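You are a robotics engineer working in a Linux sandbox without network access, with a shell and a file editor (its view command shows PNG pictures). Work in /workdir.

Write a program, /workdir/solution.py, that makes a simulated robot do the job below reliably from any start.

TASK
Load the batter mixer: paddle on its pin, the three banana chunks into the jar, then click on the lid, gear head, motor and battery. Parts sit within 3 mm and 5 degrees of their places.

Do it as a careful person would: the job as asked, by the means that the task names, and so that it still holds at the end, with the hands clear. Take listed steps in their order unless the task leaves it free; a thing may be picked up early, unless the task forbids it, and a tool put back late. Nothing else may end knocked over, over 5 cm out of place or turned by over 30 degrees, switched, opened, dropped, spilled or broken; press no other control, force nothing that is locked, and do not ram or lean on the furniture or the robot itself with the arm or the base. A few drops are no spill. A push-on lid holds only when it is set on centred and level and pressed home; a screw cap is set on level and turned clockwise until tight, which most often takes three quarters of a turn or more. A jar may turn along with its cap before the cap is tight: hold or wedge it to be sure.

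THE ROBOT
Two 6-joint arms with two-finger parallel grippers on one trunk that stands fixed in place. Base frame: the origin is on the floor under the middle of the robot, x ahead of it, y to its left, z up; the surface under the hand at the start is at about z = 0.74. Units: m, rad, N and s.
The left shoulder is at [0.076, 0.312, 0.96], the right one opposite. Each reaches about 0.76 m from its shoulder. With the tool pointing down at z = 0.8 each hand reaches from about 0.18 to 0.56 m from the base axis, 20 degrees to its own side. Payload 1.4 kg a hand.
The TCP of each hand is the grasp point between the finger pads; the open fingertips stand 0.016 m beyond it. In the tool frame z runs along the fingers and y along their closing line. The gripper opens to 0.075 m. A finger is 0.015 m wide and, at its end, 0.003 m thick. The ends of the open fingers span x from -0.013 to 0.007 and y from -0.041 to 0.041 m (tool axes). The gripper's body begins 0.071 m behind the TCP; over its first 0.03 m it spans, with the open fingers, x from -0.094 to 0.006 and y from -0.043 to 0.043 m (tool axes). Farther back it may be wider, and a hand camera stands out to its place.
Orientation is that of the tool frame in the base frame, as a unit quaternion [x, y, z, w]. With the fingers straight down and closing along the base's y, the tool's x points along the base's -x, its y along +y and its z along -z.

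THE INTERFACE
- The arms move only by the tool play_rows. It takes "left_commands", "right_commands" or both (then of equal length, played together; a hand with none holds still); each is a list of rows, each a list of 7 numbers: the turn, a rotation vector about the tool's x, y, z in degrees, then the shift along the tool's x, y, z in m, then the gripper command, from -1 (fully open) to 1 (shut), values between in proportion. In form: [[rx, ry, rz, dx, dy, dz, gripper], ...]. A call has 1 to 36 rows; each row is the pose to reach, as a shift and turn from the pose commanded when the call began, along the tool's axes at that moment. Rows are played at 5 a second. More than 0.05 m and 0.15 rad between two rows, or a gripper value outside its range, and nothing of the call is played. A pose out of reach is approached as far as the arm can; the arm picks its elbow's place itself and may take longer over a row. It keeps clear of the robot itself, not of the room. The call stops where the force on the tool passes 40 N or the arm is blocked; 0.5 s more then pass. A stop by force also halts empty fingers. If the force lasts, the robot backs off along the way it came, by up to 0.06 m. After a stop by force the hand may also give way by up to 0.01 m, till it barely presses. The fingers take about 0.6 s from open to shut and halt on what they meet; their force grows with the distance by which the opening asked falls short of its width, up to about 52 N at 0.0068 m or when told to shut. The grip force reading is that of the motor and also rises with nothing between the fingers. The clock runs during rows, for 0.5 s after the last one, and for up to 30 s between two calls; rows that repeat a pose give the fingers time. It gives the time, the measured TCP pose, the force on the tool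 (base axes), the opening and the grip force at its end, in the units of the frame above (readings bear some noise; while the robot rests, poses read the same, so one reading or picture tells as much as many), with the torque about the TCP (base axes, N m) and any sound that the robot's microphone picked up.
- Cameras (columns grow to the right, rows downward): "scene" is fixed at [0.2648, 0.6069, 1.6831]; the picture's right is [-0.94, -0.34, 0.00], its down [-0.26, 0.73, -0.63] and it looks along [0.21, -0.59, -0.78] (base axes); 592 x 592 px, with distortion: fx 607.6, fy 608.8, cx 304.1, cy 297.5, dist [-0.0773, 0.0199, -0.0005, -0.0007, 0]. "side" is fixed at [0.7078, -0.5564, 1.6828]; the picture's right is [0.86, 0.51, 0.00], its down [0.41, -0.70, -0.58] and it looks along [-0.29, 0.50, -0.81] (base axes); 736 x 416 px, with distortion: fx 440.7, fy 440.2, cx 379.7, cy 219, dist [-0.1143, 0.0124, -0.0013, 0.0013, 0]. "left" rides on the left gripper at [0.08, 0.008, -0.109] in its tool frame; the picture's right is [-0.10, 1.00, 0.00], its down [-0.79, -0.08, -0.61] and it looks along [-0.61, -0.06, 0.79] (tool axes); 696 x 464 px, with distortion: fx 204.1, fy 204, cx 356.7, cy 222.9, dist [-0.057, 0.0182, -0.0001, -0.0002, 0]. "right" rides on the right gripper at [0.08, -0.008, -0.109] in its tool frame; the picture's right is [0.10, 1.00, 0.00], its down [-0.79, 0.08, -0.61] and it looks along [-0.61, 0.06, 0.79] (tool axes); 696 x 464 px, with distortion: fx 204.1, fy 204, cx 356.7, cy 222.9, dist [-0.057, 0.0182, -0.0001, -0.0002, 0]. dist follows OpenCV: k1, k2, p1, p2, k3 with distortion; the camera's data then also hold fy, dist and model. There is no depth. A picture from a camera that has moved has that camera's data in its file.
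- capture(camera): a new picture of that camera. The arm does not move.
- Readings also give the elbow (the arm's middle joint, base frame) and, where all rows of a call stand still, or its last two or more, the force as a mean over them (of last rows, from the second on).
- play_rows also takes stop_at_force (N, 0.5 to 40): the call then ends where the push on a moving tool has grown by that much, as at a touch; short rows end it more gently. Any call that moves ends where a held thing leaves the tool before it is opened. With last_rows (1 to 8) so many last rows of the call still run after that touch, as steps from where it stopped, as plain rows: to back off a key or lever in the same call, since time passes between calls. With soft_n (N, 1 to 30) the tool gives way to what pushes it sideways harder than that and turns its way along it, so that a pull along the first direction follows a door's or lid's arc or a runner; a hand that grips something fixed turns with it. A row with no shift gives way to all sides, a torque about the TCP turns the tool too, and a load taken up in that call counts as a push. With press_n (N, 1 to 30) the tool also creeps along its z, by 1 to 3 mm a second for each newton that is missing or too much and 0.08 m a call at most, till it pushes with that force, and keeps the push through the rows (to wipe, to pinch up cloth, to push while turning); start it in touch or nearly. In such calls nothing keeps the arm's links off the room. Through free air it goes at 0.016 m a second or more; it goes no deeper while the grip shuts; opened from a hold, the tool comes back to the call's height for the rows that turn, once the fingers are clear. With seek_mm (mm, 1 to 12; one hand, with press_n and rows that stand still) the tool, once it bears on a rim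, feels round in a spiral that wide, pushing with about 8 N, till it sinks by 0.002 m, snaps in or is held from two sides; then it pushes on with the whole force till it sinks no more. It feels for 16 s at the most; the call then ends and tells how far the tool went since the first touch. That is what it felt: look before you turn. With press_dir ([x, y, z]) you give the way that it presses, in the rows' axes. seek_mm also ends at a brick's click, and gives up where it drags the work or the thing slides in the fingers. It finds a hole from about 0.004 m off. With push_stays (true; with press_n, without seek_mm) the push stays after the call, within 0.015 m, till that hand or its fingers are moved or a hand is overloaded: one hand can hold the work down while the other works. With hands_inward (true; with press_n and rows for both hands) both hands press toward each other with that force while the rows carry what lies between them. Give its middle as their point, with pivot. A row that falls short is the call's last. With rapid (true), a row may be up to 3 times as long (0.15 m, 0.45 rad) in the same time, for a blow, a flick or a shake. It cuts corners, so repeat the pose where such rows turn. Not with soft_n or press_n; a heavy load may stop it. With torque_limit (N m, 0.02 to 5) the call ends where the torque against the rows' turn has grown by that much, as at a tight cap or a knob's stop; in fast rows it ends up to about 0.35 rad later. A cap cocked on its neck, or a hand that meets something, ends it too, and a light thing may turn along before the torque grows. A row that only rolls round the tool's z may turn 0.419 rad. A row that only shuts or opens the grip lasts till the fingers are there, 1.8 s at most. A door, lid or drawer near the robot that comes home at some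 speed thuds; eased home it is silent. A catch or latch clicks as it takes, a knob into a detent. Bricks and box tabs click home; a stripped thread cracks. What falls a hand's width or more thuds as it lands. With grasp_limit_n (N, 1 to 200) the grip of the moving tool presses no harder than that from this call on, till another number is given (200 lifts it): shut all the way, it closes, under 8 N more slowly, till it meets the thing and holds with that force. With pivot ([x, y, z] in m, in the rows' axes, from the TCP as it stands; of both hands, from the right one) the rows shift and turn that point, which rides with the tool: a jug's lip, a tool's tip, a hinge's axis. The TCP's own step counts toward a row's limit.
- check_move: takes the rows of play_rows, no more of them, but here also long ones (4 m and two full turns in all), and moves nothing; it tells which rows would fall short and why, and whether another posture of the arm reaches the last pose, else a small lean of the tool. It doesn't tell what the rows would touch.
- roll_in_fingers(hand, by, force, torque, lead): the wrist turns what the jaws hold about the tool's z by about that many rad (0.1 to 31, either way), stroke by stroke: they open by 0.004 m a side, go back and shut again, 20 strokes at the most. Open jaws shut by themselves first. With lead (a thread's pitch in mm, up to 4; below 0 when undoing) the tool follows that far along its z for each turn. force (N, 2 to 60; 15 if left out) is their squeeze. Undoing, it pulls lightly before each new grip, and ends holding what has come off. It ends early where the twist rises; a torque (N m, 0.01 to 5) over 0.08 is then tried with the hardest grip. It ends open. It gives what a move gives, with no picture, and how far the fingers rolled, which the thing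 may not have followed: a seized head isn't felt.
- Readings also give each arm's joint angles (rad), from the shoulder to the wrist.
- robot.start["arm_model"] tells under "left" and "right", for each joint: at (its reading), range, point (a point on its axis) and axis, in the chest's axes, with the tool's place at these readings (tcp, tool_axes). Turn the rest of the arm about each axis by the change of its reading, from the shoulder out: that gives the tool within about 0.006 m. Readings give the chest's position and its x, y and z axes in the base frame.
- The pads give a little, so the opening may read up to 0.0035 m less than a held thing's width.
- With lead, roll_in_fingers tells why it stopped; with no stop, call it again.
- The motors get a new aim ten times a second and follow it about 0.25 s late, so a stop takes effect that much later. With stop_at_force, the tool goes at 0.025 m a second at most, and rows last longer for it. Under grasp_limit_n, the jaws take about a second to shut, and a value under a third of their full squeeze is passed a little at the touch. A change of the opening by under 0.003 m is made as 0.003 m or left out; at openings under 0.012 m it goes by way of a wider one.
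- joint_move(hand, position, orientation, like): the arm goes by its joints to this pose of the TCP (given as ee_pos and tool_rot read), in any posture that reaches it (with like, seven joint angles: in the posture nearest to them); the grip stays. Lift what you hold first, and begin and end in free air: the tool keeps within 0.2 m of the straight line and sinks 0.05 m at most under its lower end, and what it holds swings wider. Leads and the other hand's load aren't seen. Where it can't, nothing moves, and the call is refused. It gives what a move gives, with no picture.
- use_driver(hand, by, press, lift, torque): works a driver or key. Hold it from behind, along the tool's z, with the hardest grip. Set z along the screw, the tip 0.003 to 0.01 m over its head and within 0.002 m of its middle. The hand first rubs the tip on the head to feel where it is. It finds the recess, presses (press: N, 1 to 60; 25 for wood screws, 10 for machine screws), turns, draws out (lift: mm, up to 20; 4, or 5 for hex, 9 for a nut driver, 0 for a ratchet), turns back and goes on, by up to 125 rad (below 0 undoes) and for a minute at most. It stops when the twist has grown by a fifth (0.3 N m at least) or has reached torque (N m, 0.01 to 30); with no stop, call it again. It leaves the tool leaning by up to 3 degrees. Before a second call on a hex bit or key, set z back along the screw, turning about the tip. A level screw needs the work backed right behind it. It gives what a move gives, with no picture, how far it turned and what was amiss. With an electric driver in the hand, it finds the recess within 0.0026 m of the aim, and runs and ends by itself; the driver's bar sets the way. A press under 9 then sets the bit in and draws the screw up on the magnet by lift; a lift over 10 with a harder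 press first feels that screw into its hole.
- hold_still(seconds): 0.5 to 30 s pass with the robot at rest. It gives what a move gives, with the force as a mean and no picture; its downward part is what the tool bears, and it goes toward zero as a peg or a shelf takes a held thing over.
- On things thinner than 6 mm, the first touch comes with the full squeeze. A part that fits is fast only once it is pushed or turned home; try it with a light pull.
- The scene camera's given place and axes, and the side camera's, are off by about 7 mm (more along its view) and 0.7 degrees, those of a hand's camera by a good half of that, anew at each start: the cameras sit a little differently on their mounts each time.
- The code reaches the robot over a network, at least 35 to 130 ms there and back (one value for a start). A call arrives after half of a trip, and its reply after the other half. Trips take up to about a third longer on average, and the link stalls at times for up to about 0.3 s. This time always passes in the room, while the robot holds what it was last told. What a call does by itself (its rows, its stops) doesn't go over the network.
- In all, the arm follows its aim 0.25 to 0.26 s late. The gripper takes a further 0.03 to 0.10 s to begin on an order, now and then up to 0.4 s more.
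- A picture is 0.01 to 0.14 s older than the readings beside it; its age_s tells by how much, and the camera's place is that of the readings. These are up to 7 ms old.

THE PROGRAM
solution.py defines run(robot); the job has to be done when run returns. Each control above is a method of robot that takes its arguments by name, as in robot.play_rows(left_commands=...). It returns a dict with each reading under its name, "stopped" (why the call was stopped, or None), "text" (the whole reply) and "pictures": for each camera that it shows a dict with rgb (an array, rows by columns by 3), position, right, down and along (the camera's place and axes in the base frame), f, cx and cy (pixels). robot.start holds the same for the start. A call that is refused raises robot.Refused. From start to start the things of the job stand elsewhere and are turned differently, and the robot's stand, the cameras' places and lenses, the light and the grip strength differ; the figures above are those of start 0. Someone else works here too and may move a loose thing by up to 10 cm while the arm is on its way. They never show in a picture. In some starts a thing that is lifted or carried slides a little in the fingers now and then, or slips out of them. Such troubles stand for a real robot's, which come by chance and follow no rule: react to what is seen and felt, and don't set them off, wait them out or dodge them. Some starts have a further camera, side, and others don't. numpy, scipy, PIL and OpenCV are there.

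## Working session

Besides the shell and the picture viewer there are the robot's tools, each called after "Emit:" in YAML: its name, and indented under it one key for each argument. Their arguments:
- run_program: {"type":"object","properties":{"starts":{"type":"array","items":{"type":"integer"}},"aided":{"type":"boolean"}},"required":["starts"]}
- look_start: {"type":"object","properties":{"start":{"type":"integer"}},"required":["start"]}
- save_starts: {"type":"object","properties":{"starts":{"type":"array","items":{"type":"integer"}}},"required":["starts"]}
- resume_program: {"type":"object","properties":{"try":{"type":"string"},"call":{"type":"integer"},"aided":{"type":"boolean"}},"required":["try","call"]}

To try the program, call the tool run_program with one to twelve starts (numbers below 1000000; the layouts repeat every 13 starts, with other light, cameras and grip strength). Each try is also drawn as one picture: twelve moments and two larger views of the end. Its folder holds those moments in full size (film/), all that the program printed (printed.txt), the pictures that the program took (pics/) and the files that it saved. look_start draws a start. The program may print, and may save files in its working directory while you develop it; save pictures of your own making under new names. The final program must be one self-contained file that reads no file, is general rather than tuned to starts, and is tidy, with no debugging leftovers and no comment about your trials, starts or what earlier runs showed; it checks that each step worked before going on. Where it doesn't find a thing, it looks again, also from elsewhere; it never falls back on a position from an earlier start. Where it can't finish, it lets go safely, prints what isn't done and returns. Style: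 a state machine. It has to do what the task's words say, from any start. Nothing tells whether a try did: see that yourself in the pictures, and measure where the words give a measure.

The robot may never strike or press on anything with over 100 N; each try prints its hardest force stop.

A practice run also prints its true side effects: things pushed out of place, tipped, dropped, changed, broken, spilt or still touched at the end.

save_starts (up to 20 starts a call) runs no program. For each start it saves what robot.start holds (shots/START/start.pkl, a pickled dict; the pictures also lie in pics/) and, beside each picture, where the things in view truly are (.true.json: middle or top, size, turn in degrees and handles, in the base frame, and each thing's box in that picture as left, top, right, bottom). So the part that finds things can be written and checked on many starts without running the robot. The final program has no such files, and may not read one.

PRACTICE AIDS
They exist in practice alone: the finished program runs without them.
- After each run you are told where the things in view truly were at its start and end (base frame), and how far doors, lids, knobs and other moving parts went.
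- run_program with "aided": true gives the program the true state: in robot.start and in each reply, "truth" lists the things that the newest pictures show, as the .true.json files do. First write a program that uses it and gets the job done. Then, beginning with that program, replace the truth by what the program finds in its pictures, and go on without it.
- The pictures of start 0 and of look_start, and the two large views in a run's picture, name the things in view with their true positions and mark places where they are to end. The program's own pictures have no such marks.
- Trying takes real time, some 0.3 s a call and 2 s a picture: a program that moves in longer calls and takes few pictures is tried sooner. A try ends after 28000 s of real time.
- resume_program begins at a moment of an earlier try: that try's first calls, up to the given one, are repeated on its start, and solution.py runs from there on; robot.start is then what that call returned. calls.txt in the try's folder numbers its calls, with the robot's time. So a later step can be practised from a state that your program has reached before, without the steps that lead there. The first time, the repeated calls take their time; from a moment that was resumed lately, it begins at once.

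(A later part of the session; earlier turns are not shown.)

```bash
cd /workdir && cat src/p1_math.py src/p2_shapes.py
```

```text
import itertools
import re
from collections import namedtuple

import cv2
import numpy as np
from scipy.spatial import ConvexHull
from scipy.spatial.transform import Rotation

MM = 0.001
DEG = np.pi / 180
UP = np.array([0.0, 0.0, 1.0])


# ---------------------------------------------------------------- geometry

def unit(v):
    v = np.asarray(v, float)
    return v / np.maximum(np.linalg.norm(v, axis=-1, keepdims=True), 1e-12)


def turn(vector):
    return cv2.Rodrigues(np.asarray(vector, float))[0]


def turn_vector(R):
    return Rotation.from_matrix(R).as_rotvec()


def turn_between(a, b):
    normal = np.cross(a, b)
    return turn(unit(normal) * np.arctan2(np.linalg.norm(normal), a @ b))


def angle_between(a, b):
    return np.arctan2(np.linalg.norm(np.cross(a, b)), a @ b)


def rx(a):
    c, s = np.cos(a), np.sin(a)
    return np.array([[1, 0, 0], [0, c, -s], [0, s, c]])


def ry(a):
    c, s = np.cos(a), np.sin(a)
    return np.array([[c, 0, s], [0, 1, 0], [-s, 0, c]])


def rz(a):
    c, s = np.cos(a), np.sin(a)
    return np.array([[c, -s, 0], [s, c, 0], [0, 0, 1]])


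def pose(R=None, p=(0, 0, 0)):
    T = np.eye(4)
    T[:3, 3] = p
    if R is not None:
        T[:3, :3] = R
    return T


def inverse(T):
    return pose(T[:3, :3].T, -T[:3, :3].T @ T[:3, 3])


def apply(T, points):
    return np.asarray(points) @ T[:3, :3].T + T[:3, 3]


def shifted(T, by):
    moved = np.array(T)
    moved[..., :3, 3] += by
    return moved


def lifted(T, height):
    return shifted(T, UP * height)


def leaning(heading, tilt):
    """Tool axes with the fingers down, then pitched forward along the heading."""
    return rz(heading) @ ry(np.pi - tilt)


# ---------------------------------------------------------------- kinematics

SIDES = {"left": -1.0, "right": 1.0}
JOINT_LOW = np.array([-2.583, -1.536, 0.24, -1.536, 0.035, -2.059])
JOINT_HIGH = np.array([3.019, 2.059, 3.054, 1.536, 3.107, 2.059])
UPPER_ARM, FOREARM, WRIST = 0.264, np.array([0.245, 0.0, 0.06]), 0.074
TCP_FROM_WRIST = np.array([0.044, 0.0, 0.1663])
TOOL_AXES = ry(np.pi / 2)


def shoulder(side):
    return np.array([0.06, -0.3 * SIDES[side], 0.96])


def bearing(side, point):
    offset = point - shoulder(side)
    return np.arctan2(offset[1], offset[0])


def chain(side, q):
    """The tool's pose, a point on each joint's axis, and those axes."""
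    s = SIDES[side]
    base = rz(s * q[0])
    points = [shoulder(side), shoulder(side) + base[:, 0] * 0.02]
    points.append(points[-1] + base @ ry(q[1])[:, 2] * UPPER_ARM)
    points.append(points[-1] + base @ ry(q[1] + q[2] - np.pi / 2) @ FOREARM)
    pitched = base @ ry(q[1] + q[2] + q[3] - np.pi / 2)
    points += [points[-1] + pitched[:, 0] * WRIST] * 2
    R = pitched @ rz(-s * (q[4] - np.pi / 2)) @ rx(s * q[5]) @ TOOL_AXES
    axes = [s * UP, base[:, 1], base[:, 1], base[:, 1], -s * pitched[:, 2], s * R[:, 2]]
    return pose(R, points[-1] + R @ TCP_FROM_WRIST), np.array(points), np.array(axes)


def forward(side, q):
    return chain(side, q)[0]


def jacobian(side, q, point):
    """Speed of a point that rides with the tool, and the tool's spin, for each joint."""
    _, points, axes = chain(side, q)
    return np.vstack([np.cross(axes, point - points).T, axes.T])


def solve_joints(side, T):
    """The joint angles for one or many tool poses; NaN where the arm is too short."""
    s, R = SIDES[side], T[..., :3, :3]
    x, y, z = np.moveaxis(T[..., :3, 3] - R @ TCP_FROM_WRIST - shoulder(side), -1, 0)
    swing = np.arctan2(y, x)
    ahead = np.cos(swing)[..., None] * R[..., 0, :] + np.sin(swing)[..., None] * R[..., 1, :]
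    aside = np.cos(swing)[..., None] * R[..., 1, :] - np.sin(swing)[..., None] * R[..., 0, :]
    yaw, pitch = np.arcsin(np.clip(aside[..., 2], -1, 1)), np.arctan2(-R[..., 2, 2], ahead[..., 2])
    out, up = np.hypot(x, y) - 0.02 - WRIST * np.cos(pitch), z + WRIST * np.sin(pitch)
    forearm = np.linalg.norm(FOREARM)
    cosine = (out ** 2 + up ** 2 - UPPER_ARM ** 2 - forearm ** 2) / (2 * UPPER_ARM * forearm)
    bend = np.arccos(np.where(abs(cosine) <= 1, cosine, np.nan))
    lift = np.arctan2(out, up) - np.arctan2(forearm * np.sin(bend), UPPER_ARM + forearm * cosine)
    elbow = bend + np.arctan2(FOREARM[2], FOREARM[0])
    nod = (pitch - lift - elbow + 1.5 * np.pi) % (2 * np.pi) - np.pi
    level = ahead[..., 1] * np.cos(pitch) - R[..., 2, 1] * np.sin(pitch)
    roll = np.arctan2(ahead[..., 1] * np.sin(pitch) + R[..., 2, 1] * np.cos(pitch),
                      aside[..., 1] * np.cos(yaw) - level * np.sin(yaw))
    return np.stack([s * swing, lift, elbow, nod, np.pi / 2 - s * yaw, s * roll], axis=-1)


# ---------------------------------------------------------------- shapes

ANY, TEAL, ORANGE, DARK, WHITE, BANANA, BLUE = range(7)


class Outline:
    """Points on a shape's edges, their direction, the way into the shape, and the paint on that side."""

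    def __init__(self, points, tangents, inwards, paints):
        self.points, self.tangents, self.inwards, self.paints = points, tangents, inwards, paints


class Turned:
    """A body of revolution, from rows of (radius mm, height mm, paint of the next face, marks).

    The rows run from the middle of the underside outward, up and back in.
    Marks: "+" the crease shows, "o" the circle always shows (glass), "-" the circle is of no use,
    "x" the next face's flanks are of no use.
    """

    CELL, BORDER = 0.25 * MM, 240

    def __init__(self, rows, opaque=None, bulk=None):
        self.profile = np.array([row[:2] for row in rows], float) * MM
        self.paints = [row[2] for row in rows]
        self.marks = [row[3] if len(row) > 3 else "" for row in rows]
        self.runs = unit(np.diff(self.profile, axis=0))
        self.normals = self.runs[:, ::-1] * [1, -1]
        self.radius, self.height = self.profile.max(axis=0)
        self.core = cv2.erode(self.section(opaque or rows), np.ones((7, 7), np.uint8))
        solid = self.section(bulk or rows)
        self.field = self.CELL * (cv2.distanceTransform(1 - solid, cv2.DIST_L2, 5)
                                  - cv2.distanceTransform(solid, cv2.DIST_L2, 5))
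        self.skin = self.dots(np.array([row[:2] for row in bulk or rows]) * MM)

    def section(self, rows):
        corners = np.array([row[:2] for row in rows], float) * MM / self.CELL
        corners = np.vstack([corners, corners[::-1] * [-1, 1]]) + [0, self.BORDER]
        size = np.ceil(corners.max(axis=0)).astype(int) + self.BORDER
        return cv2.fillPoly(np.zeros(size[::-1], np.uint8), [np.round(corners).astype(np.int32)], 1)

    def look_up(self, table, points):
        row = np.clip(points[..., 2] / self.CELL + self.BORDER + 0.5, 0, len(table) - 1)
        column = np.minimum(np.hypot(points[..., 0], points[..., 1]) / self.CELL + 0.5, table.shape[1] - 1)
        return table[row.astype(int), column.astype(int)]

    def distance(self, points):
        return self.look_up(self.field, points)

    @staticmethod
    def dots(profile):
        """Points all over a profile's surface."""
        rings = np.vstack([np.linspace(a, b, 1 + int(np.linalg.norm(b - a) / 0.012), endpoint=False)
                           for a, b in zip(profile[:-1], profile[1:])] + [profile[-1:]])
        return np.array([(r * np.cos(angle), r * np.sin(angle), z) for r, z in rings
                         for angle in np.linspace(0, 2 * np.pi, int(min(4 + r / MM * 0.7, 24)), endpoint=False)])

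    def hides(self, points, eye):
        hidden = np.zeros(len(points), bool)
        low = self.profile[:, 1].min()
        span = np.hypot(self.radius, (self.height - low) / 2)
        length = np.linalg.norm(eye - points, axis=1)
        rays = (eye - points) / length[:, None]
        middle = UP * (self.height + low) / 2 - points
        nearest = np.clip((middle * rays).sum(axis=1), 0, length)
        close = np.linalg.norm(middle - rays * nearest[:, None], axis=1) < span
        steps = np.clip(nearest[close, None] + np.linspace(-span, span, 60), 0, length[close, None])
        hidden[close] = self.look_up(self.core, points[close, None] + steps[..., None] * rays[close, None]).any(axis=1)
        return hidden

    def outline(self, eye, spacing):
        away, toward = max(np.hypot(eye[0], eye[1]), 1e-6), np.arctan2(eye[1], eye[0])
        pieces = []

        def add(place, angles, tangent, inward, paint):
            table = np.empty((len(angles), 10))
            table[:, :2], table[:, 2], table[:, 3:6], table[:, 6:9], table[:, 9] = place, angles, tangent, inward, paint
            pieces.append(table)

        for i in range(1, len(self.runs)):
            (r, z), marks = self.profile[i], self.marks[i]
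            (before, after), paints = self.runs[i - 1:i + 1], self.paints[i - 1:i + 1]
            if "-" not in marks:
                count = max(10, int(2 * np.pi * r / spacing))
                angles = (np.arange(count) + 0.5) * 2 * np.pi / count
                first, second = [n[0] * (away * np.cos(angles) - r) + n[1] * (eye[2] - z) > 0
                                 for n in self.normals[i - 1:i + 1]]
                convex = before[0] * after[1] - before[1] * after[0] > 0.01
                shown = ((first != second) & convex) | (first & second & ("+" in marks or paints[0] != paints[1]))
                shown |= "o" in marks
                later = second & (~first | ((paints[1] or 99) < (paints[0] or 99)))
                add((r, z), angles[shown & later], (0, 1, 0), (after[0], 0, after[1]), paints[1])
                add((r, z), angles[shown & ~later], (0, 1, 0), (-before[0], 0, -before[1]), paints[0])
            n = self.normals[i]
            if n[0] > 0.3 and "x" not in marks:
                count = int(np.linalg.norm(self.profile[i + 1] - self.profile[i]) / spacing + 0.5)
                places = self.profile[i] + np.outer((np.arange(count) + 0.5) / max(count, 1),
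                                                    self.profile[i + 1] - self.profile[i])
                cosine = (places[:, 0] - n[1] / n[0] * (eye[2] - places[:, 1])) / away
                places, cosine = places[abs(cosine) < 0.98], cosine[abs(cosine) < 0.98]
                for sign in (1, -1):
                    add(places, sign * np.arccos(cosine), (after[0], 0, after[1]), (-n[0], 0, -n[1]), paints[1])
        table = np.vstack(pieces)
        c, s = np.cos(table[:, 2] + toward), np.sin(table[:, 2] + toward)

        def swung(v):
            return np.column_stack([v[:, 0] * c - v[:, 1] * s, v[:, 0] * s + v[:, 1] * c, v[:, 2]])

        points = np.column_stack([table[:, 0] * c, table[:, 0] * s, table[:, 1]])
        return Outline(points, swung(table[:, 3:6]), swung(table[:, 6:9]), table[:, 9].astype(int))


class Joined:
    """Two shapes as one, the second at a place in the frame of the first."""

    def __init__(self, first, second, place):
        self.first, self.second, self.place, self.back = first, second, place, inverse(place)
        self.skin = np.vstack([first.skin, apply(place, second.skin)])
        self.radius, self.height = first.radius, self.skin[:, 2].max()

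    def distance(self, points):
        return np.minimum(self.first.distance(points), self.second.distance(apply(self.back, points)))

    def hides(self, points, eye):
        return self.first.hides(points, eye) | self.second.hides(apply(self.back, points), apply(self.back, eye))

    def outline(self, eye, spacing):
        a, b, R = self.first.outline(eye, spacing), self.second.outline(apply(self.back, eye), spacing), self.place[:3, :3]
        return Outline(np.vstack([a.points, apply(self.place, b.points)]), np.vstack([a.tangents, b.tangents @ R.T]),
                       np.vstack([a.inwards, b.inwards @ R.T]), np.concatenate([a.paints, b.paints]))


class Wire:
    """A shape known by straight runs of edge: (corner points, way into the shape), all of one paint."""

    def __init__(self, lines, paint):
        self.lines, self.paint = lines, paint

    def hides(self, points, eye):
        return np.zeros(len(points), bool)

    def outline(self, eye, spacing):
        rows = []
        for corners, inward in self.lines:
            for a, b in zip(corners[:-1], corners[1:]):
                count = max(1, int(np.linalg.norm(b - a) / spacing))
                points = a + np.outer((np.arange(count) + 0.5) / count, b - a)
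                rows.append(np.hstack([points, np.tile([*unit(b - a), *inward], (count, 1))]))
        rows = np.vstack(rows)
        return Outline(rows[:, :3], rows[:, 3:6], rows[:, 6:], np.full(len(rows), self.paint))


class Block:
    """A convex solid, from its corners in mm."""

    def __init__(self, corners, grain=10):
        corners = np.array(corners, float) * MM
        hull = ConvexHull(corners)
        self.planes = np.unique(hull.equations.round(7), axis=0)
        sides = {tuple(sorted(pair)) for face in hull.simplices for pair in itertools.combinations(face, 2)}
        points = np.vstack([np.linspace(corners[a], corners[b], 2 + int(np.linalg.norm(corners[a] - corners[b]) / MM / grain))
                            for a, b in sorted(sides)])
        spread = np.unique(np.round(points / (grain * MM)), axis=0, return_index=True)[1]
        self.corners, self.middle = corners[hull.vertices], corners.mean(axis=0)
        self.points, self.span = np.vstack([self.corners, points[spread]]), np.linalg.norm(corners - self.middle, axis=1).max()

    def distance(self, points):
        return (points @ self.planes[:, :3].T + self.planes[:, 3]).max(axis=-1)

    def hides(self, points, eye, margin=1.5 * MM):
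        start = points @ self.planes[:, :3].T + self.planes[:, 3] - margin
        rate = (eye - points) @ self.planes[:, :3].T
        crossing = -start / np.where(abs(rate) < 1e-9, 1e-9, rate)
        enter = np.where(rate <= -1e-9, crossing, 0).max(axis=1)
        leave = np.where(rate > -1e-9, crossing, 1).min(axis=1)
        return np.maximum(enter, 0) < np.minimum(leave, 1)


def box(xs, ys, zs):
    return list(itertools.product(xs, ys, zs))


OPENING = 0.075
FINGER_BACK = np.array([(-6.3, 0.45, 14.3), (-9.7, 0.35, 10), (-15, 0.4, 4.1), (-20, 0.6, -1.9), (-25, 0.9, -7.5),
                        (-30.3, 1.3, -13.2), (-35.7, 1.75, -18.5), (-40, 1.85, -25)]) * MM
FINGER_FRONT = np.array([(7, 2.4, 15), (7, 4.75, 5.5), (7, 5.9, -0.3), (7, 7.2, -8.3), (7, 8.05, -12.2),
                         (7, 10.15, -17.3), (7, 14, -26.6), (7, 17.45, -35), (7, 20.55, -42.1), (7, 23.25, -49)]) * MM
FINGER_KNUCKLE = [(7, 0, -12), (7, 8, -12), (-29, 0, -12), (-29, 6, -12)]
FINGER = [box((-6, 7), (0, 2.4), (16,)) + FINGER_KNUCKLE,
          FINGER_KNUCKLE + box((7,), (0, 25), (-52, -70)) + box((-90,), (0, 10), (-56, -70))]
FINGERS = {sign: [Block(np.array(corners) * [1, sign, 1], grain) for corners, grain in zip(FINGER, (6, 14))]
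           for sign in (1, -1)}
PALM = Block(box((-94, 6), (-45, 45), (-62, -101)), 20)
CUFF = Block(box((-82, -6), (-36, 36), (-101, -200)), 30)


def camera_mount(side):
    s = -SIDES[side]
    u, _, v = np.linalg.svd(np.array([[-0.0975 * s, 0.9952, 0], [-0.7865, -0.0771 * s, -0.6128],
                                      [-0.61, -0.0598 * s, 0.7902]]).T)
    return pose(u @ v, [0.08, 0.008 * s, -0.109])


CAMERA_CASE = {side: Block(np.vstack([apply(camera_mount(side), np.array(box((-15, 15), (-15, 15), (-26, 2))) * MM) / MM,
                                      box((0,), (-10, 10), (-125, -150))]), 20) for side in SIDES}


def gripper_blocks(width):
    """The gripper's solids at an opening, each with its place in the tool's frame."""
    fingers = [(block, pose(p=(0, sign * width / 2, 0))) for sign in FINGERS for block in FINGERS[sign]]
    return fingers + [(PALM, pose()), (CUFF, pose())]


UPPER_LINK = Block(box((-42, 42), (-42, 42), (70, 300)), 60)
FORE_LINK = Block(box((-42, 42), (-38, 38), (-40, 280)), 60)
WRIST_LINK = Block(box((-40, 40), (-38, 38), (-30, 110)), 40)


def arm_blocks(side, q, width):
    """All of an arm's solids, each with its pose."""
    T, points, axes = chain(side, q)
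    blocks = [(block, T @ place) for block, place in gripper_blocks(width)] + [(CAMERA_CASE[side], T)]
    for block, a, b in zip((WRIST_LINK, FORE_LINK, UPPER_LINK), points[3:0:-1], points[4:1:-1]):
        blocks.append((block, pose(np.column_stack([np.cross(axes[1], unit(b - a)), axes[1], unit(b - a)]), a)))
    return blocks


def finger_edges(width):
    """The edges of the fingers that the hand's own camera sees against the room."""
    lines = []
    for sign in (1, -1):
        for corners, inward in ((FINGER_BACK, 1), (FINGER_FRONT, -1)):
            lines.append(((corners + [0, width / 2, 0]) * [1, sign, 1], (0, inward * sign, 0)))
        tip = np.array([(7, 0.4, 15.6), (7, 2.2, 15.6)]) * MM
        lines.append(((tip + [0, width / 2, 0]) * [1, sign, 1], (0, 0, -1)))
    return Wire(lines, ANY)


class Kind:
    """A sort of thing: its shape, the patch of paint that gives it away, and how it is held and fitted.

    patch: (paint, height, inner radius, outer radius); grip: (radius, heights for the pads, the best first);
    seat: the height of its foot over the jar's foot when home; travel: how far it slides in to get there.
    Lengths are in mm, the weight is in N; enough: the share of its edges that has to show for it to count as seen.
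    """

    def __init__(self, name, shape, patch, grip=(0,), seat=0, travel=0, weight=0, enough=0.5):
        self.name, self.shape, self.weight, self.enough = name, shape, weight, enough
        self.paint, self.patch = patch[0], np.array(patch[1:]) * MM
        self.grip_radius, self.grip_heights = grip[0] * MM, np.array(grip[1:]) * MM
        self.opening = min(2 * self.grip_radius + 20 * MM, OPENING)
        self.seat, self.travel = seat * MM, travel * MM


JAR = Kind("jar", Turned(
    [(0, 0, ANY), (58.1, 0, DARK), (58.1, 4.2, DARK), (50.1, 7, ANY, "-"), (53.5, 101, ANY, "o"), (51, 101, ANY, "-"),
     (47.6, 24.7, ANY, "o"), (8, 24.7, ANY, "-"), (8, 26.4, ANY, "-"), (2.8, 26.4, ANY, "-"), (2.8, 65.5, ANY, "-"), (0, 66, ANY)],
    opaque=[(0, 0), (58, 0), (58, 4.2), (47.6, 7), (47.6, 24.7), (0, 24.7)],
    bulk=[(0, 0), (58, 0), (58, 5), (51, 7), (54, 101), (50.5, 101), (47.5, 25), (0, 25)]),
    (DARK, 4, 48, 60), (23,), weight=3.0, enough=0.38)
JAR_FILLING = Turned([(0, 0, ANY), (54, 0, ANY), (54, 75, ANY), (0, 75, ANY)])
SAUCER = Kind("saucer", Turned(
    [(0, 0, ANY), (50, 0, BLUE, "-x"), (75, 11, BLUE, "-x"), (75, 11.8, BLUE, "o"), (50, 5, BLUE, "-"), (0, 5, BLUE)],
    opaque=[(0, 0), (50, 0), (50, 4), (0, 4)]), (BLUE, 9, 40, 72), enough=0.4)
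PADDLE = Kind("paddle", Joined(
    Turned([(0, 0, ANY), (8, 0, WHITE), (8, 69.5, WHITE), (5, 69.5, ANY, "-"), (5, 88, ANY, "-"), (3, 91.5, ANY),
            (0, 91.5, ANY)]),
    Turned([(0, -40, WHITE), (2.5, -39.2, WHITE), (3.85, -36.5, WHITE, "-"), (3.85, 36.5, WHITE, "-"), (2.5, 39.2, WHITE),
            (0, 40, WHITE)]), pose(ry(np.pi / 2), UP * 4.1 * MM)),
    (WHITE, 38, 0, 9), (8, 60, 64), seat=26.4, travel=39, weight=0.15)
CHUNK = Kind("banana chunk", Turned(
    [(0, 0, BANANA), (14.4, 0, BANANA), (14.4, 26.4, BANANA, "+"), (0, 26.4, BANANA)]), (BANANA, 16, 0, 13),
    (14, 23, 14), weight=0.15)
LID = Kind("lid", Turned(
    [(0, 0, ANY), (49, 0, TEAL, "-x"), (49, 6.7, TEAL, "-"), (56.8, 6.7, TEAL), (56.8, 11, TEAL), (48, 10.3, ANY),
     (20, 10.1, TEAL), (20, 33.2, TEAL), (6.1, 33.2, ANY, "o"), (6.1, 20, ANY, "-"), (0, 20, ANY)]),
    (TEAL, 10, 46, 58), (20, 30), seat=93, travel=17, weight=0.4)
GEAR = Kind("gear head", Turned(
    [(0, 14.2, ANY), (20.5, 14.2, ANY, "-"), (20.5, 0, DARK, "-"), (25.8, 0, DARK), (25.8, 25.2, DARK), (23.5, 31.5, DARK),
     (11.9, 31.5, ANY), (11.9, 40, ANY), (9.8, 43.5, ANY), (0, 43.5, ANY)]),
    (DARK, 18, 0, 23), (25.8, 21, 24), seat=112, travel=14.2, weight=0.6)
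MOTOR = Kind("motor", Turned(
    [(0, 12, ANY), (12.5, 12, ANY, "-"), (12.5, 0, ANY, "+"), (23.4, 0, ANY), (23.4, 23.4, TEAL), (23.4, 55.5, ANY),
     (23.4, 76.8, ANY), (21.3, 77.9, ANY), (14.8, 77.9, DARK), (14.8, 85.8, DARK), (12.1, 87.5, DARK), (0, 87.5, DARK)]),
    (TEAL, 39.5, 0, 16), (23.4, 45, 55, 33, 22, 13), seat=143.6, travel=12, weight=1.5, enough=0.45)
BATTERY = Kind("battery", Turned(
    [(0, 10, ANY), (16, 10, ANY, "-"), (16, 0, ORANGE, "+"), (23.45, 0, ORANGE), (23.45, 31.3, ORANGE), (22.2, 34, ORANGE),
     (19.65, 36, ORANGE), (8.1, 36, ANY), (0, 36, ANY)]),
    (ORANGE, 20, 0, 20), (23.45, 21, 26), seat=221.6, travel=9.6, weight=0.8)

PEG = Kind("peg", Turned([(0, 0, ANY), (3, 0, ANY), (3, 30, ANY), (0, 30, ANY)]), (ANY, 0, 0, 0))

TABLE_TOP, BOARD_TOP = 0.740, 0.754
BOARD_SIZE = np.array([0.12, 0.43])
BOARD = Block(box((-120, 120), (-430, 430), (-14, 0)), 200)
PLINTH = Block(box((-170, 188), (-450, 450), (600, 890)), 500)
```

```bash
cd /workdir && cat src/p3_vision.py
```

```text
# ---------------------------------------------------------------- pictures

WOOD_HUE, BOARD_MIDDLE = np.array([0.15, 0.3]), np.mgrid[0.43:0.62:0.01, -0.35:0.35:0.01, BOARD_TOP:1].reshape(3, -1).T


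def square(span, stride):
    """Offsets on a square grid."""
    count = int(span / stride)
    return np.mgrid[-count:count + 1, -count:count + 1].reshape(2, -1).T * stride


class Picture:
    """One camera picture, prepared for finding edges and paints in it."""

    def __init__(self, data, frame):
        self.frame = frame
        self.focal = np.array([data["f"], data.get("fy", data["f"])])
        self.centre = np.array([data["cx"], data["cy"]])
        self.lens = np.array(data.get("dist", np.zeros(5)), float)
        rgb = np.asarray(data["rgb"], np.float32)[..., :3]
        self.size = np.array(rgb.shape[1::-1])
        self.light = cv2.GaussianBlur((rgb / 255) ** 2.2, (0, 0), 0.5)
        self.smooth = cv2.GaussianBlur(rgb, (0, 0), 0.7)
        frame.cast = frame.cast or self.colour_cast()
        self.paints = self.find_paints()
        gx, gy = [cv2.Sobel(self.smooth, -1, *axes) / 8 for axes in ((1, 0), (0, 1))]
        xx, xy, yy = [cv2.GaussianBlur((a * b).sum(axis=2), (0, 0), 1.0) for a, b in ((gx, gx), (gx, gy), (gy, gy))]
        self.grain = np.dstack([xx - yy, 2 * xy]) / (xx + yy + 25)[..., None]

    def colour_cast(self):
        """How far red is off against green, and green against blue, judged by the wood of the board."""
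        pixels = self.project(apply(inverse(self.frame.pose()), BOARD_MIDDLE))
        hues = -np.diff(np.log(self.sample(self.smooth, pixels[None, self.contains(pixels)])[0] + 6))
        return tuple((np.median(hues, axis=0) - WOOD_HUE) * [1, 0.5])

    def find_paints(self):
        """For each paint a measure that is about 0 on the wood in view and 1 or more on that paint."""
        red, green, blue = np.log(cv2.GaussianBlur(self.smooth, (0, 0), 0.6) + 6).transpose(2, 0, 1)
        a, b = red - green - self.frame.cast[0], green - blue - self.frame.cast[1]
        wood = (a > 0.06) & (a < 0.34) & (b > 0.16) & (green > 4.1)
        if wood.sum() < 2000:
            wood = green > 0
        bright = green - np.percentile(green[wood], 70)
        ruddy, tint = a - 0.3 * np.clip(b, 0, 1), a + b + 0.45 * bright
        ruddy, tint = ruddy - np.median(ruddy[wood]), tint - np.median(tint[wood])
        maps = np.ones(a.shape + (7,), np.float32)
        maps[..., TEAL] = np.minimum((0.08 - a) / 0.22, (b + 0.1) / 0.08)
        maps[..., ORANGE] = np.minimum(ruddy / 0.09, (bright + 1.6) / 0.4)
        maps[..., DARK] = (-0.3 - bright) / 0.55
        maps[..., WHITE] = np.minimum(np.minimum(-tint / 0.18, (a + 0.22) / 0.12), (bright + 1.1) / 0.4)
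        maps[..., BANANA] = np.minimum(np.minimum(-ruddy / 0.05, (a + 0.14) / 0.1), np.minimum(b - 0.04, (bright + 1.2) / 4) / 0.1)
        maps[..., BLUE] = np.minimum((0.16 - b) / 0.16, (bright + 1.3) / 0.4)
        return np.clip(maps, -0.5, 1.8)

    def project(self, points):
        """Pixels of points given in the camera's frame; what lies behind or far aside goes off the picture."""
        depth = np.maximum(points[..., 2], 0.01)
        x, y = np.clip(points[..., 0] / depth, -3, 3), np.clip(points[..., 1] / depth, -3, 3)
        k1, k2, p1, p2, k3 = self.lens
        r2 = x * x + y * y
        bent = np.minimum(r2, 1.6 * np.sum((self.size / 2 / self.focal) ** 2))
        gain = 1 + bent * (k1 + bent * (k2 + bent * k3))
        pixels = np.stack([x * gain + 2 * p1 * x * y + p2 * (r2 + 2 * x * x),
                           y * gain + p1 * (r2 + 2 * y * y) + 2 * p2 * x * y], axis=-1) * self.focal + self.centre
        return np.where(points[..., 2:] > 0.02, pixels, -1000.0)

    def contains(self, pixels, margin=3):
        return ((pixels > margin) & (pixels < self.size - 1 - margin)).all(axis=-1)

    @staticmethod
    def sample(image, pixels, way=cv2.INTER_LINEAR):
        return cv2.remap(image, pixels.astype(np.float32), None, way, borderMode=cv2.BORDER_REPLICATE)

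    def paint_at(self, pixels, paints):
        index = np.clip(np.round(pixels).astype(int), 0, self.size - 1)
        return self.paints[index[..., 1], index[..., 0], paints]

    def paint_fit(self, pixels, normals, paints):
        """Near 1 where the right paint lies just inside an edge and ends there."""
        inside, outside = self.paint_at(pixels - 2 * normals, paints), self.paint_at(pixels + 2 * normals, paints)
        return np.where(paints == ANY, 0.8, np.clip(0.5 + 1.5 * (inside - outside), 0, 1) * np.clip(0.45 + inside, 0.1, 1))

    def match(self, places, normals, paints):
        """For each row of places that an outline's points may have, how well the picture agrees."""
        facing = np.column_stack([normals[:, 0] ** 2 - normals[:, 1] ** 2, 2 * normals[:, 0] * normals[:, 1]])
        edge = np.maximum((self.sample(self.grain, places) * facing).sum(axis=2), -0.2)
        return (edge * (0.1 + self.paint_fit(places, normals, paints)) * self.contains(places)).mean(axis=1)

    def best_shift(self, trace, reach, passed_over):
        """The shift in pixels that best lays a traced outline on the picture, once some better ones are passed over."""
        pick = trace.few(120)

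        def best_of(shifts):
            scores = self.match(trace.pixels[pick] + shifts[:, None], trace.normals[pick], trace.paints[pick])
            return shifts[np.argmax(scores * (1 - 0.15 * ((shifts / max(reach, 4)) ** 2).sum(axis=1)))]

        shifts = square(reach + 2 * passed_over, max(1.5, reach / 20))
        for _ in range(passed_over):
            shifts = shifts[np.linalg.norm(shifts - best_of(shifts), axis=1) > 3.5]
        return best_of(best_of(shifts) + square(2 - passed_over, 1))

    def find_edges(self, trace, reach):
        """For each traced point, how far out along its normal the edge lies, and how sure that is."""
        offsets = np.arange(-np.ceil(reach) - 2, np.ceil(reach) + 2.1, 0.5)
        normals = trace.normals[:, None]
        places = trace.pixels[:, None] + offsets[:, None] * normals
        along = normals[..., ::-1] * [1, -1]
        light = sum(self.sample(self.light, places + k * along, cv2.INTER_CUBIC) for k in (-1, 0, 1))
        smooth = sum(self.sample(self.smooth, places + k * along) for k in (-1, 1)) / 2
        slope = np.linalg.norm(light[:, 4:-2] - light[:, 2:-4], axis=2)
        before, peak, after = slope[:, :-2], slope[:, 1:-1], slope[:, 2:]
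        contrast = np.linalg.norm(smooth[:, 6:-2] - smooth[:, 2:-6], axis=2)
        offsets, places = offsets[4:-4], places[:, 4:-4]
        paint = 0.1 + self.paint_fit(places, normals, trace.paints[:, None])
        merit = ((peak >= before) & (peak > after)) * np.sqrt(np.clip(contrast - 4, 0, 60)) * paint
        chosen = np.arange(len(merit)), np.argmax(merit * np.exp(-0.5 * (offsets / reach / 0.8) ** 2), axis=1)
        refined = 0.25 * (before - after)[chosen] / np.minimum((before - 2 * peak + after)[chosen], -1e-9)
        sure = (merit[chosen] > 0) * np.clip((contrast[chosen] - 5) / 12, 0, 1) * np.minimum(1.25 * paint[chosen], 1)
        return offsets[chosen[1]] + np.clip(refined, -0.25, 0.25), sure


class Trace:
    """Where a shape's edges should show in a picture, and how a shift or turn of the shape moves them."""

    def __init__(self, picture, shape, T, screens=(), spacing=2.5):
        camera = picture.frame.pose()
        eye, to_camera = camera[:3, 3], inverse(camera)
        self.scale = picture.focal[0] / max(np.linalg.norm(T[:3, 3] - eye), 0.1)
        own_eye = apply(inverse(T), eye)
        outline = shape.outline(own_eye, spacing / self.scale)
        keep = np.flatnonzero(~shape.hides(outline.points, own_eye))
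        whole = max(len(keep), 1)
        points = apply(T, outline.points)
        keep = keep[picture.contains(picture.project(apply(to_camera, points[keep])), 5)]
        for screen, place in screens:
            keep = keep[~screen.hides(apply(place, points[keep]), apply(place, eye))]
        points = self.points = points[keep]
        self.share, self.paints = len(keep) / whole, outline.paints[keep]
        self.pixels = picture.project(apply(to_camera, points))
        self.motion = np.stack([picture.project(apply(to_camera, points + 1e-5 * e)) - self.pixels for e in np.eye(3)], 2) / 1e-5
        tangents = np.einsum("nij,nj->ni", self.motion, outline.tangents[keep] @ T[:3, :3].T)
        inwards = np.einsum("nij,nj->ni", self.motion, outline.inwards[keep] @ T[:3, :3].T)
        normals = unit(tangents)[:, ::-1] * [1, -1]
        self.normals = np.where(((normals * inwards).sum(axis=1) > 0)[:, None], -normals, normals)
        pull = np.einsum("ni,nij->nj", self.normals, self.motion)
        self.rows = np.hstack([pull, np.cross(points - T[:3, 3], pull)])

    def few(self, count):
        return np.linspace(0, len(self.pixels) - 1, min(len(self.pixels), count)).astype(int)

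    def usable(self):
        return len(self.pixels) >= (16 if self.share > 0.25 else 70)


# ---------------------------------------------------------------- what is where

SIGHT, TRACKED = 0.52, 0.3


class Frame:
    """A pose relative to a parent frame; its six errors are a block of the world's state."""

    def __init__(self, parent, local):
        self.parent, self.local = parent, local

    def pose(self):
        return self.local if self.parent is None else self.parent.pose() @ self.local

    def lineage(self):
        return [self] + (self.parent.lineage() if self.parent else [])

    def effect(self, point):
        """Shift of a point and turn, in base axes, for each of the six errors."""
        T = self.pose()
        effect = np.kron(np.eye(2), T[:3, :3])
        effect[:3, 3:] = np.cross(T[:3, :3].T, point - T[:3, 3]).T
        return effect

    def correct(self, start, errors):
        self.local = start @ pose(turn(errors[3:]), errors[:3])


class ToolFrame(Frame):
    """The true pose of a tool: the joints as read, plus an unknown offset on each."""

    def __init__(self, side, joints):
        super().__init__(None, np.zeros(6))
        self.side, self.joints = side, joints

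    def true_joints(self):
        return self.joints + self.local

    def pose(self):
        return forward(self.side, self.true_joints())

    def effect(self, point):
        return jacobian(self.side, self.true_joints(), point)

    def correct(self, start, errors):
        self.local = start + errors


class Camera(Frame):
    """A hand's camera, with the colour cast that its first picture shows."""

    cast = None


class Thing(Frame):
    def __init__(self, kind, local, shape=None):
        super().__init__(None, local)
        self.kind, self.shape, self.best_fit = kind, shape or kind.shape, 0

    def middle(self):
        return apply(self.pose(), UP * self.shape.height / 2)


class Estimate:
    """A Kalman filter over the poses of the tools, cameras and things, fed with edges."""

    def __init__(self):
        self.frames, self.covariance = [], np.zeros((0, 0))

    def block(self, frame):
        first = 6 * self.frames.index(frame)
        return slice(first, first + 6)

    def add(self, frame):
        self.frames.append(frame)
        self.covariance = np.pad(self.covariance, (0, 6))
        return frame

    def remove(self, frame):
        for axis in (0, 1):
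            self.covariance = np.delete(self.covariance, self.block(frame), axis)
        self.frames.remove(frame)

    def save(self):
        return list(self.frames), [frame.local for frame in self.frames], self.covariance.copy()

    def restore(self, saved):
        self.frames, self.covariance = list(saved[0]), saved[2].copy()
        for frame, local in zip(self.frames, saved[1]):
            frame.local = local

    def widen(self, frame, spread):
        self.covariance[self.block(frame), self.block(frame)] += np.diag(np.square(spread))

    def loosen(self, frame, shift, tilt, about=None, axes=np.eye(3)):
        """Add doubt about a frame: shifts along and turns round the given axes, about a point."""
        about = frame.pose()[:3, 3] if about is None else about
        spread = np.concatenate([np.broadcast_to(shift, 3), np.broadcast_to(tilt, 3)])
        root = np.linalg.solve(frame.effect(about), np.kron(np.eye(2), axes) * spread)
        self.covariance[self.block(frame), self.block(frame)] += root @ root.T

    def sensitivity(self, frame, other, point):
        """How the state's errors move a frame relative to another (None: the base)."""
        matrix = np.zeros((6, len(self.covariance)))
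        for sign, end in ((1, frame), (-1, other)):
            for link in end.lineage() if end else []:
                matrix[:, self.block(link)] += sign * link.effect(point)
        return matrix

    def attach(self, frame, parent):
        """Let a frame ride on another parent from now on."""
        T = frame.pose()
        change = np.eye(len(self.covariance))
        change[self.block(frame)] = np.linalg.solve(frame.effect(T[:3, 3]), self.sensitivity(frame, parent, T[:3, 3]))
        self.covariance = change @ self.covariance @ change.T
        frame.parent, frame.local = parent, T if parent is None else inverse(parent.pose()) @ T

    def fit(self, picture, frame, shape, screens=(), enough=0.5, passed_over=0):
        """Fit a shape to a picture. Returns the share of its edges found, or None if it is not in view.

        The state takes the fit up only if that share is enough. Where a thing is only being followed,
        its white faces may show against white.
        """
        saved, errors = self.save(), np.zeros(len(self.covariance))
        floor = np.diag(np.square([0.08 * MM] * 3 + [0.2 * DEG] * 3))
        quality = 0
        for reach in (None, 6, 4, 3, 2, 1.5, 1.5):
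            T = frame.pose()
            trace = Trace(picture, shape, T, screens)
            if not trace.usable():
                self.restore(saved)
                return None if reach is None else 0
            if enough <= TRACKED:
                trace.paints[trace.paints == WHITE] = ANY
            link = self.sensitivity(frame, picture.frame, T[:3, 3])
            prior, done = link @ self.covariance @ link.T, link @ errors
            doubt = np.sqrt(np.einsum("ni,ij,nj->n", trace.rows, prior, trace.rows).max())
            if reach is None:
                offsets = trace.normals @ picture.best_shift(trace, np.clip(3 * doubt, 3, 60), passed_over)
                sure, tolerance = np.full(len(offsets), min(1, 5 / len(offsets))), 1000
            else:
                reach = min(reach, 1.5 + 3 * doubt)
                offsets, sure = picture.find_edges(trace, reach)
                tolerance = 0.45 * reach
            rows = np.column_stack([trace.rows, trace.paints != ANY])
            misfit = offsets
            for _ in range(4):
                weights = sure / (1 + (misfit / tolerance) ** 2) ** 2 / (0.25 * max(reach or 4, 2)) ** 2
                normal, drive = rows.T @ (rows * weights[:, None]), rows.T @ (weights * offsets)
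                bias = normal[6, :6] / (normal[6, 6] + 0.2 ** -2)
                damping = np.linalg.inv(np.eye(6) + (normal[:6, :6] - np.outer(bias, normal[6, :6])) @ floor)
                weight = damping @ (normal[:6, :6] - np.outer(bias, normal[6, :6]))
                gain = np.linalg.inv(np.eye(6) + weight @ prior)
                pull = gain @ (damping @ (drive[:6] - bias * drive[6]) + weight @ done)
                misfit = offsets - trace.rows @ (prior @ pull - done)
            spread = self.covariance @ link.T
            errors = spread @ pull
            for each, start in zip(self.frames, saved[1]):
                each.correct(start, errors[self.block(each)])
            quality = np.mean(sure * np.exp(-0.5 * (misfit / 0.7) ** 2))
        surprise = pull @ prior @ pull
        quality /= max(1, (surprise / 25) ** 0.25)
        if quality < enough:
            self.restore(saved)
        else:
            self.covariance = self.covariance - spread @ gain @ weight @ spread.T
            self.covariance = (self.covariance + self.covariance.T) / 2
        return quality


def within(point, radius):
    return lambda grid: np.linalg.norm(grid - point[:2], axis=-1) < radius


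def resting_turns(kind, fallen):
    """Ways in which a thing may lie, as (turn, height of its patch over the surface)."""
    height, radius = kind.patch[0], kind.shape.radius
    ways = [(rz(a), height) for a in np.arange(8 if kind is PADDLE else 1) * 22.5 * DEG]
    if kind in (JAR, SAUCER):
        return ways
    if kind in (GEAR, BATTERY) or fallen:
        ways += [(rz(a) @ ry(25 * DEG), height) for a in np.arange(6) * 60 * DEG]
    if kind in (MOTOR, BATTERY) or (fallen and kind is not LID):
        ways += [(rz(a) @ ry(90 * DEG) @ rz(90 * DEG), kind.grip_radius) for a in np.arange(20) * 18 * DEG]
    if fallen and kind is not CHUNK and radius > kind.shape.height / 2:
        ways += [(rx(np.pi), kind.shape.height - height)]
    return ways


def propose(picture, kind, shape, screens, allowed, fallen):
    """Poses at which a kind of thing may be in a picture, the likeliest first."""
    cell = 4 * MM
    grid = np.mgrid[0.15:0.8:cell, -0.75:0.75:cell].transpose(1, 2, 0)
    level, (_, inner, outer) = BOARD_TOP - 3 * MM, kind.patch
    radii = np.hypot(*np.mgrid[-24:25, -24:25]) * cell
    patch, round_it = (radii >= inner) & (radii <= outer), (radii > outer + 14 * MM) & (radii < outer + 30 * MM)
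    kernel = patch / patch.sum() - round_it / round_it.sum()
    paint = np.clip(picture.paints[..., kind.paint], 0, 1.4)
    to_camera, eye = inverse(picture.frame.pose()), picture.frame.pose()[:3, 3]
    ways, found = resting_turns(kind, fallen), []

    def slide(T):
        score = 0
        for span, coarse in ((24 * MM + outer / 2, 2.4), (6 * MM, 1.2)):
            trace = Trace(picture, shape, T, screens, spacing=3)
            if len(trace.pixels) < 12:
                return 0, T
            pick = trace.few(70)
            shifts = np.pad(square(span, max(coarse / trace.scale, span / 18)), ((0, 0), (0, 1)))
            places = picture.project(apply(to_camera, trace.points[pick] + shifts[:, None]))
            scores = picture.match(places, trace.normals[pick], trace.paints[pick])
            T, score = shifted(T, shifts[np.argmax(scores)]), scores.max()
            if score < 0.2:
                break
        return (score - 0.2) * np.sqrt(len(trace.pixels)), T

    for height in sorted({height for _, height in ways}):
        places = np.dstack([grid, np.full(grid.shape[:2], level + height)])
        pixels = picture.project(apply(to_camera, places))
        response = cv2.filter2D(picture.sample(paint, pixels), -1, kernel) * (picture.contains(pixels) & allowed(grid))
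        peaks = (response >= cv2.dilate(response, np.ones((11, 11)))) & (response > 0.08)
        seeds = places[peaks][np.argsort(-response[peaks])]
        for screen, place in screens:
            seeds = seeds[~screen.hides(apply(place, seeds + UP * 0.01), apply(place, eye))]
        turns = [R for R, each in ways if each == height]
        for seed in seeds[:4 if kind.paint in (TEAL, ORANGE) else 12]:
            tried = [slide(pose(R, seed - R[:, 2] * kind.patch[0])) for R in turns]
            found += sorted(tried, key=lambda each: -each[0])[:4]
    found = [T for score, T in sorted(found, key=lambda each: -each[0]) if score > 0 and allowed(apply(T, UP * kind.patch[0])[:2])]
    return [T for i, T in enumerate(found) if not any(abs((T - other) * [0.02, 0.02, 0.02, 1]).max() < 0.003 for other in found[:i])]


class Scene(Estimate):
    """The two tools with their cameras, the board, and the things found so far."""

    def __init__(self, joints):
        super().__init__()
        self.tools = {side: self.add(ToolFrame(side, joints[side])) for side in SIDES}
        self.cameras = {side: self.add(Camera(self.tools[side], camera_mount(side))) for side in SIDES}
        self.widths = dict.fromkeys(SIDES, OPENING)
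        self.board, self.mixer = None, JAR.shape
        for side in SIDES:
            self.widen(self.tools[side], np.array([1, 1.2, 1.2, 1.8, 1.5, 1.8]) * DEG)
            self.loosen(self.cameras[side], 2.5 * MM, 0.45 * DEG)

    def things(self, kind=None):
        return [frame for frame in self.frames if isinstance(frame, Thing) and kind in (None, frame.kind)]

    def one(self, kind):
        return next(iter(self.things(kind)), None)

    def shape_of(self, kind):
        return self.mixer if kind is JAR else kind.shape

    def join(self, part):
        """Make a fitted part a piece of the jar's shape; of the paddle only the shaft, as it is free to turn."""
        self.remove(part)
        shape = part.shape.first if part.kind is PADDLE else part.shape
        self.mixer = self.one(JAR).shape = Joined(self.mixer, shape, pose(p=UP * part.kind.seat))

    def move(self, side, joints, width):
        """Take up new joint readings; play in the gears and sag make the offsets less certain."""
        tool = self.tools[side]
        travel = abs(joints - tool.joints)
        self.widen(tool, np.minimum(0.5 * travel, 0.15 * DEG) + np.sqrt(travel.max()) * 0.4 * DEG)
        tool.joints, self.widths[side] = joints, width

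    def arm_blocks(self, side):
        return arm_blocks(side, self.tools[side].true_joints(), self.widths[side])

    def screens(self, picture, but=None):
        """All that may stand between a camera and a thing."""
        screens = [(thing.shape, thing.pose()) for thing in self.things() if thing is not but and thing.kind is not SAUCER]
        for side in SIDES:
            screens += self.arm_blocks(side)[:6 if picture.frame is self.cameras[side] else None]
        return [(shape, inverse(T)) for shape, T in screens]

    def align_camera(self, picture, side):
        return self.fit(picture, self.tools[side], finger_edges(self.widths[side]), enough=0.6)

    def refit(self, picture, thing, enough=None):
        """Fit a known thing to a picture. Returns how well it shows: 0 if not well enough, None if it is out of view."""
        enough, screens, saved = enough or thing.kind.enough, self.screens(picture, thing), self.save()
        quality = self.fit(picture, thing, thing.shape, screens, enough)
        if quality is not None and quality < 0.7:
            first = self.save()
            self.restore(saved)
            second = self.fit(picture, thing, thing.shape, screens, enough, passed_over=1)
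            if second > quality + 0.06:
                quality = second
            else:
                self.restore(first)
        thing.best_fit = max(thing.best_fit, quality or 0)
        return quality and quality * (quality >= enough)

    def over_board(self, point):
        """How far a point lies inside the board's outline; below zero outside."""
        return 1 if self.board is None else (BOARD_SIZE - abs(apply(inverse(self.board), point)[:2])).min()

    def set_down(self, kind, T):
        """Add a thing near a pose, resting on the surface there."""
        thing = self.add(Thing(kind, T, self.shape_of(kind)))
        inside, slope = self.over_board(thing.middle()), angle_between(T[:3, 2], UP)
        leans = 10 * DEG < slope < 70 * DEG
        level = BOARD_TOP if inside > 0 else TABLE_TOP
        level += 5 * MM * (kind is CHUNK and inside > 0)
        doubt = 7 * MM if leans or abs(inside) < 20 * MM else 3 * MM if kind is CHUNK else 0.7 * MM
        thing.local = lifted(T, level - apply(T, kind.shape.skin)[:, 2].min())
        tilt = 12 * DEG if leans else 0.5 * DEG if slope < 10 * DEG and kind is not CHUNK else 1.5 * DEG
        self.loosen(thing, [15 * MM, 15 * MM, doubt], [tilt, tilt, 12 * DEG], thing.middle())
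        return thing

    def find(self, pictures, kind, allowed, fallen=False, guesses=()):
        """Search pictures for one more thing of a kind, and add the likeliest."""
        others = [thing for thing in self.things() if thing.parent is None and thing.kind not in (SAUCER, PEG)]
        saved, fits, shape = self.save(), [], self.shape_of(kind)
        for picture in pictures:
            screens, eye = self.screens(picture), picture.frame.pose()[:2, 3]
            screens += [(JAR_FILLING, inverse(jar.pose())) for jar in self.things(JAR) if kind is CHUNK]

            def vacant(grid):
                free = allowed(grid) & (np.linalg.norm(grid - eye, axis=-1) < SIGHT)
                for other in others:
                    size = min(other.shape.radius, other.kind.patch[2] + 5 * MM)
                    free = free & (np.linalg.norm(grid - other.middle()[:2], axis=-1) > size + 0.5 * kind.patch[2])
                return free

            places = [*guesses, *propose(picture, kind, shape, screens, vacant, fallen)[:8]]
            places += [T @ pose(rx(np.pi), UP * 2 * kind.patch[0]) for T in places[:3] if abs(T[2, 2]) < 0.2]
            for rank, T in enumerate(places):
                thing = self.set_down(kind, T)
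                thing.best_fit = self.fit(picture, thing, shape, screens, kind.enough) or 0
                if thing.best_fit >= kind.enough and (rank < len(guesses) or allowed(thing.middle()[:2])):
                    evidence = (thing.best_fit - 0.3) * len(Trace(picture, shape, thing.pose(), screens).pixels)
                    fits.append((evidence * (1.15 if rank < len(guesses) else 1.05 if T[2, 2] > 0.99 else 1), self.save()))
                self.restore(saved)
        if not fits:
            return None
        self.restore(max(fits, key=lambda each: each[0])[1])
        return self.frames[-1]

    def find_again(self, pictures, thing, fallen=False):
        """Look for a thing anew where it was, then round there. What is found takes its place; else all stays as it is."""
        saved, T, middle = self.save(), thing.pose(), thing.middle()
        self.remove(thing)
        found = (self.find(pictures, thing.kind, within(middle, 30 * MM), fallen, [T])
                 or self.find(pictures, thing.kind, within(middle, 130 * MM), fallen))
        if not found:
            self.restore(saved)
        return found

    def find_board(self, pictures):
        """Find the board as the rectangle that is lighter than the table round it."""
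        flanks = np.array([(x * BOARD_SIZE[0], y, 0, x, 0, 0) for x in (1, -1) for y in np.linspace(-0.3, 0.3, 40)])
        ends = np.array([(x, y * BOARD_SIZE[1], 0, 0, y, 0) for y in (1, -1) for x in np.linspace(-0.09, 0.09, 20)])
        views = [(inverse(picture.frame.pose()), picture) for picture in pictures]

        def score(edge, x, y, heading):
            probes = np.array([-6, -14, -24, 6, 14, 24])[:, None, None] * MM
            points, total = apply(pose(rz(heading), (x, y, BOARD_TOP)), edge[:, :3] + probes * edge[:, 3:]), 0
            for to_camera, picture in views:
                pixels = picture.project(apply(to_camera, points))
                light = np.log(picture.sample(picture.smooth, pixels)[..., 1] + 6)
                wood = (picture.paint_at(pixels[:3], WHITE) < 0.6) & picture.contains(pixels).all(axis=0)
                total += (np.tanh((light[:3] - light[3:]) / 0.25) * wood * (light[3:] > light[:3] - 1)).sum()
            return total

        best = np.array([0.53, 0.0, 0.0])
        for edge, spans in ((flanks, (0.12, 0, 0.1)), (ends, (0, 0.22, 0)), (flanks, (0.012, 0, 0.012)), (ends, (0, 0.012, 0))):
            grid = [np.linspace(-span, span, 31 if span > 0.05 else 9) if span else [0] for span in spans]
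            best = max((best + each for each in itertools.product(*grid)), key=lambda each: score(edge, *each))
        self.board = pose(rz(best[2]), (*best[:2], BOARD_TOP))
```

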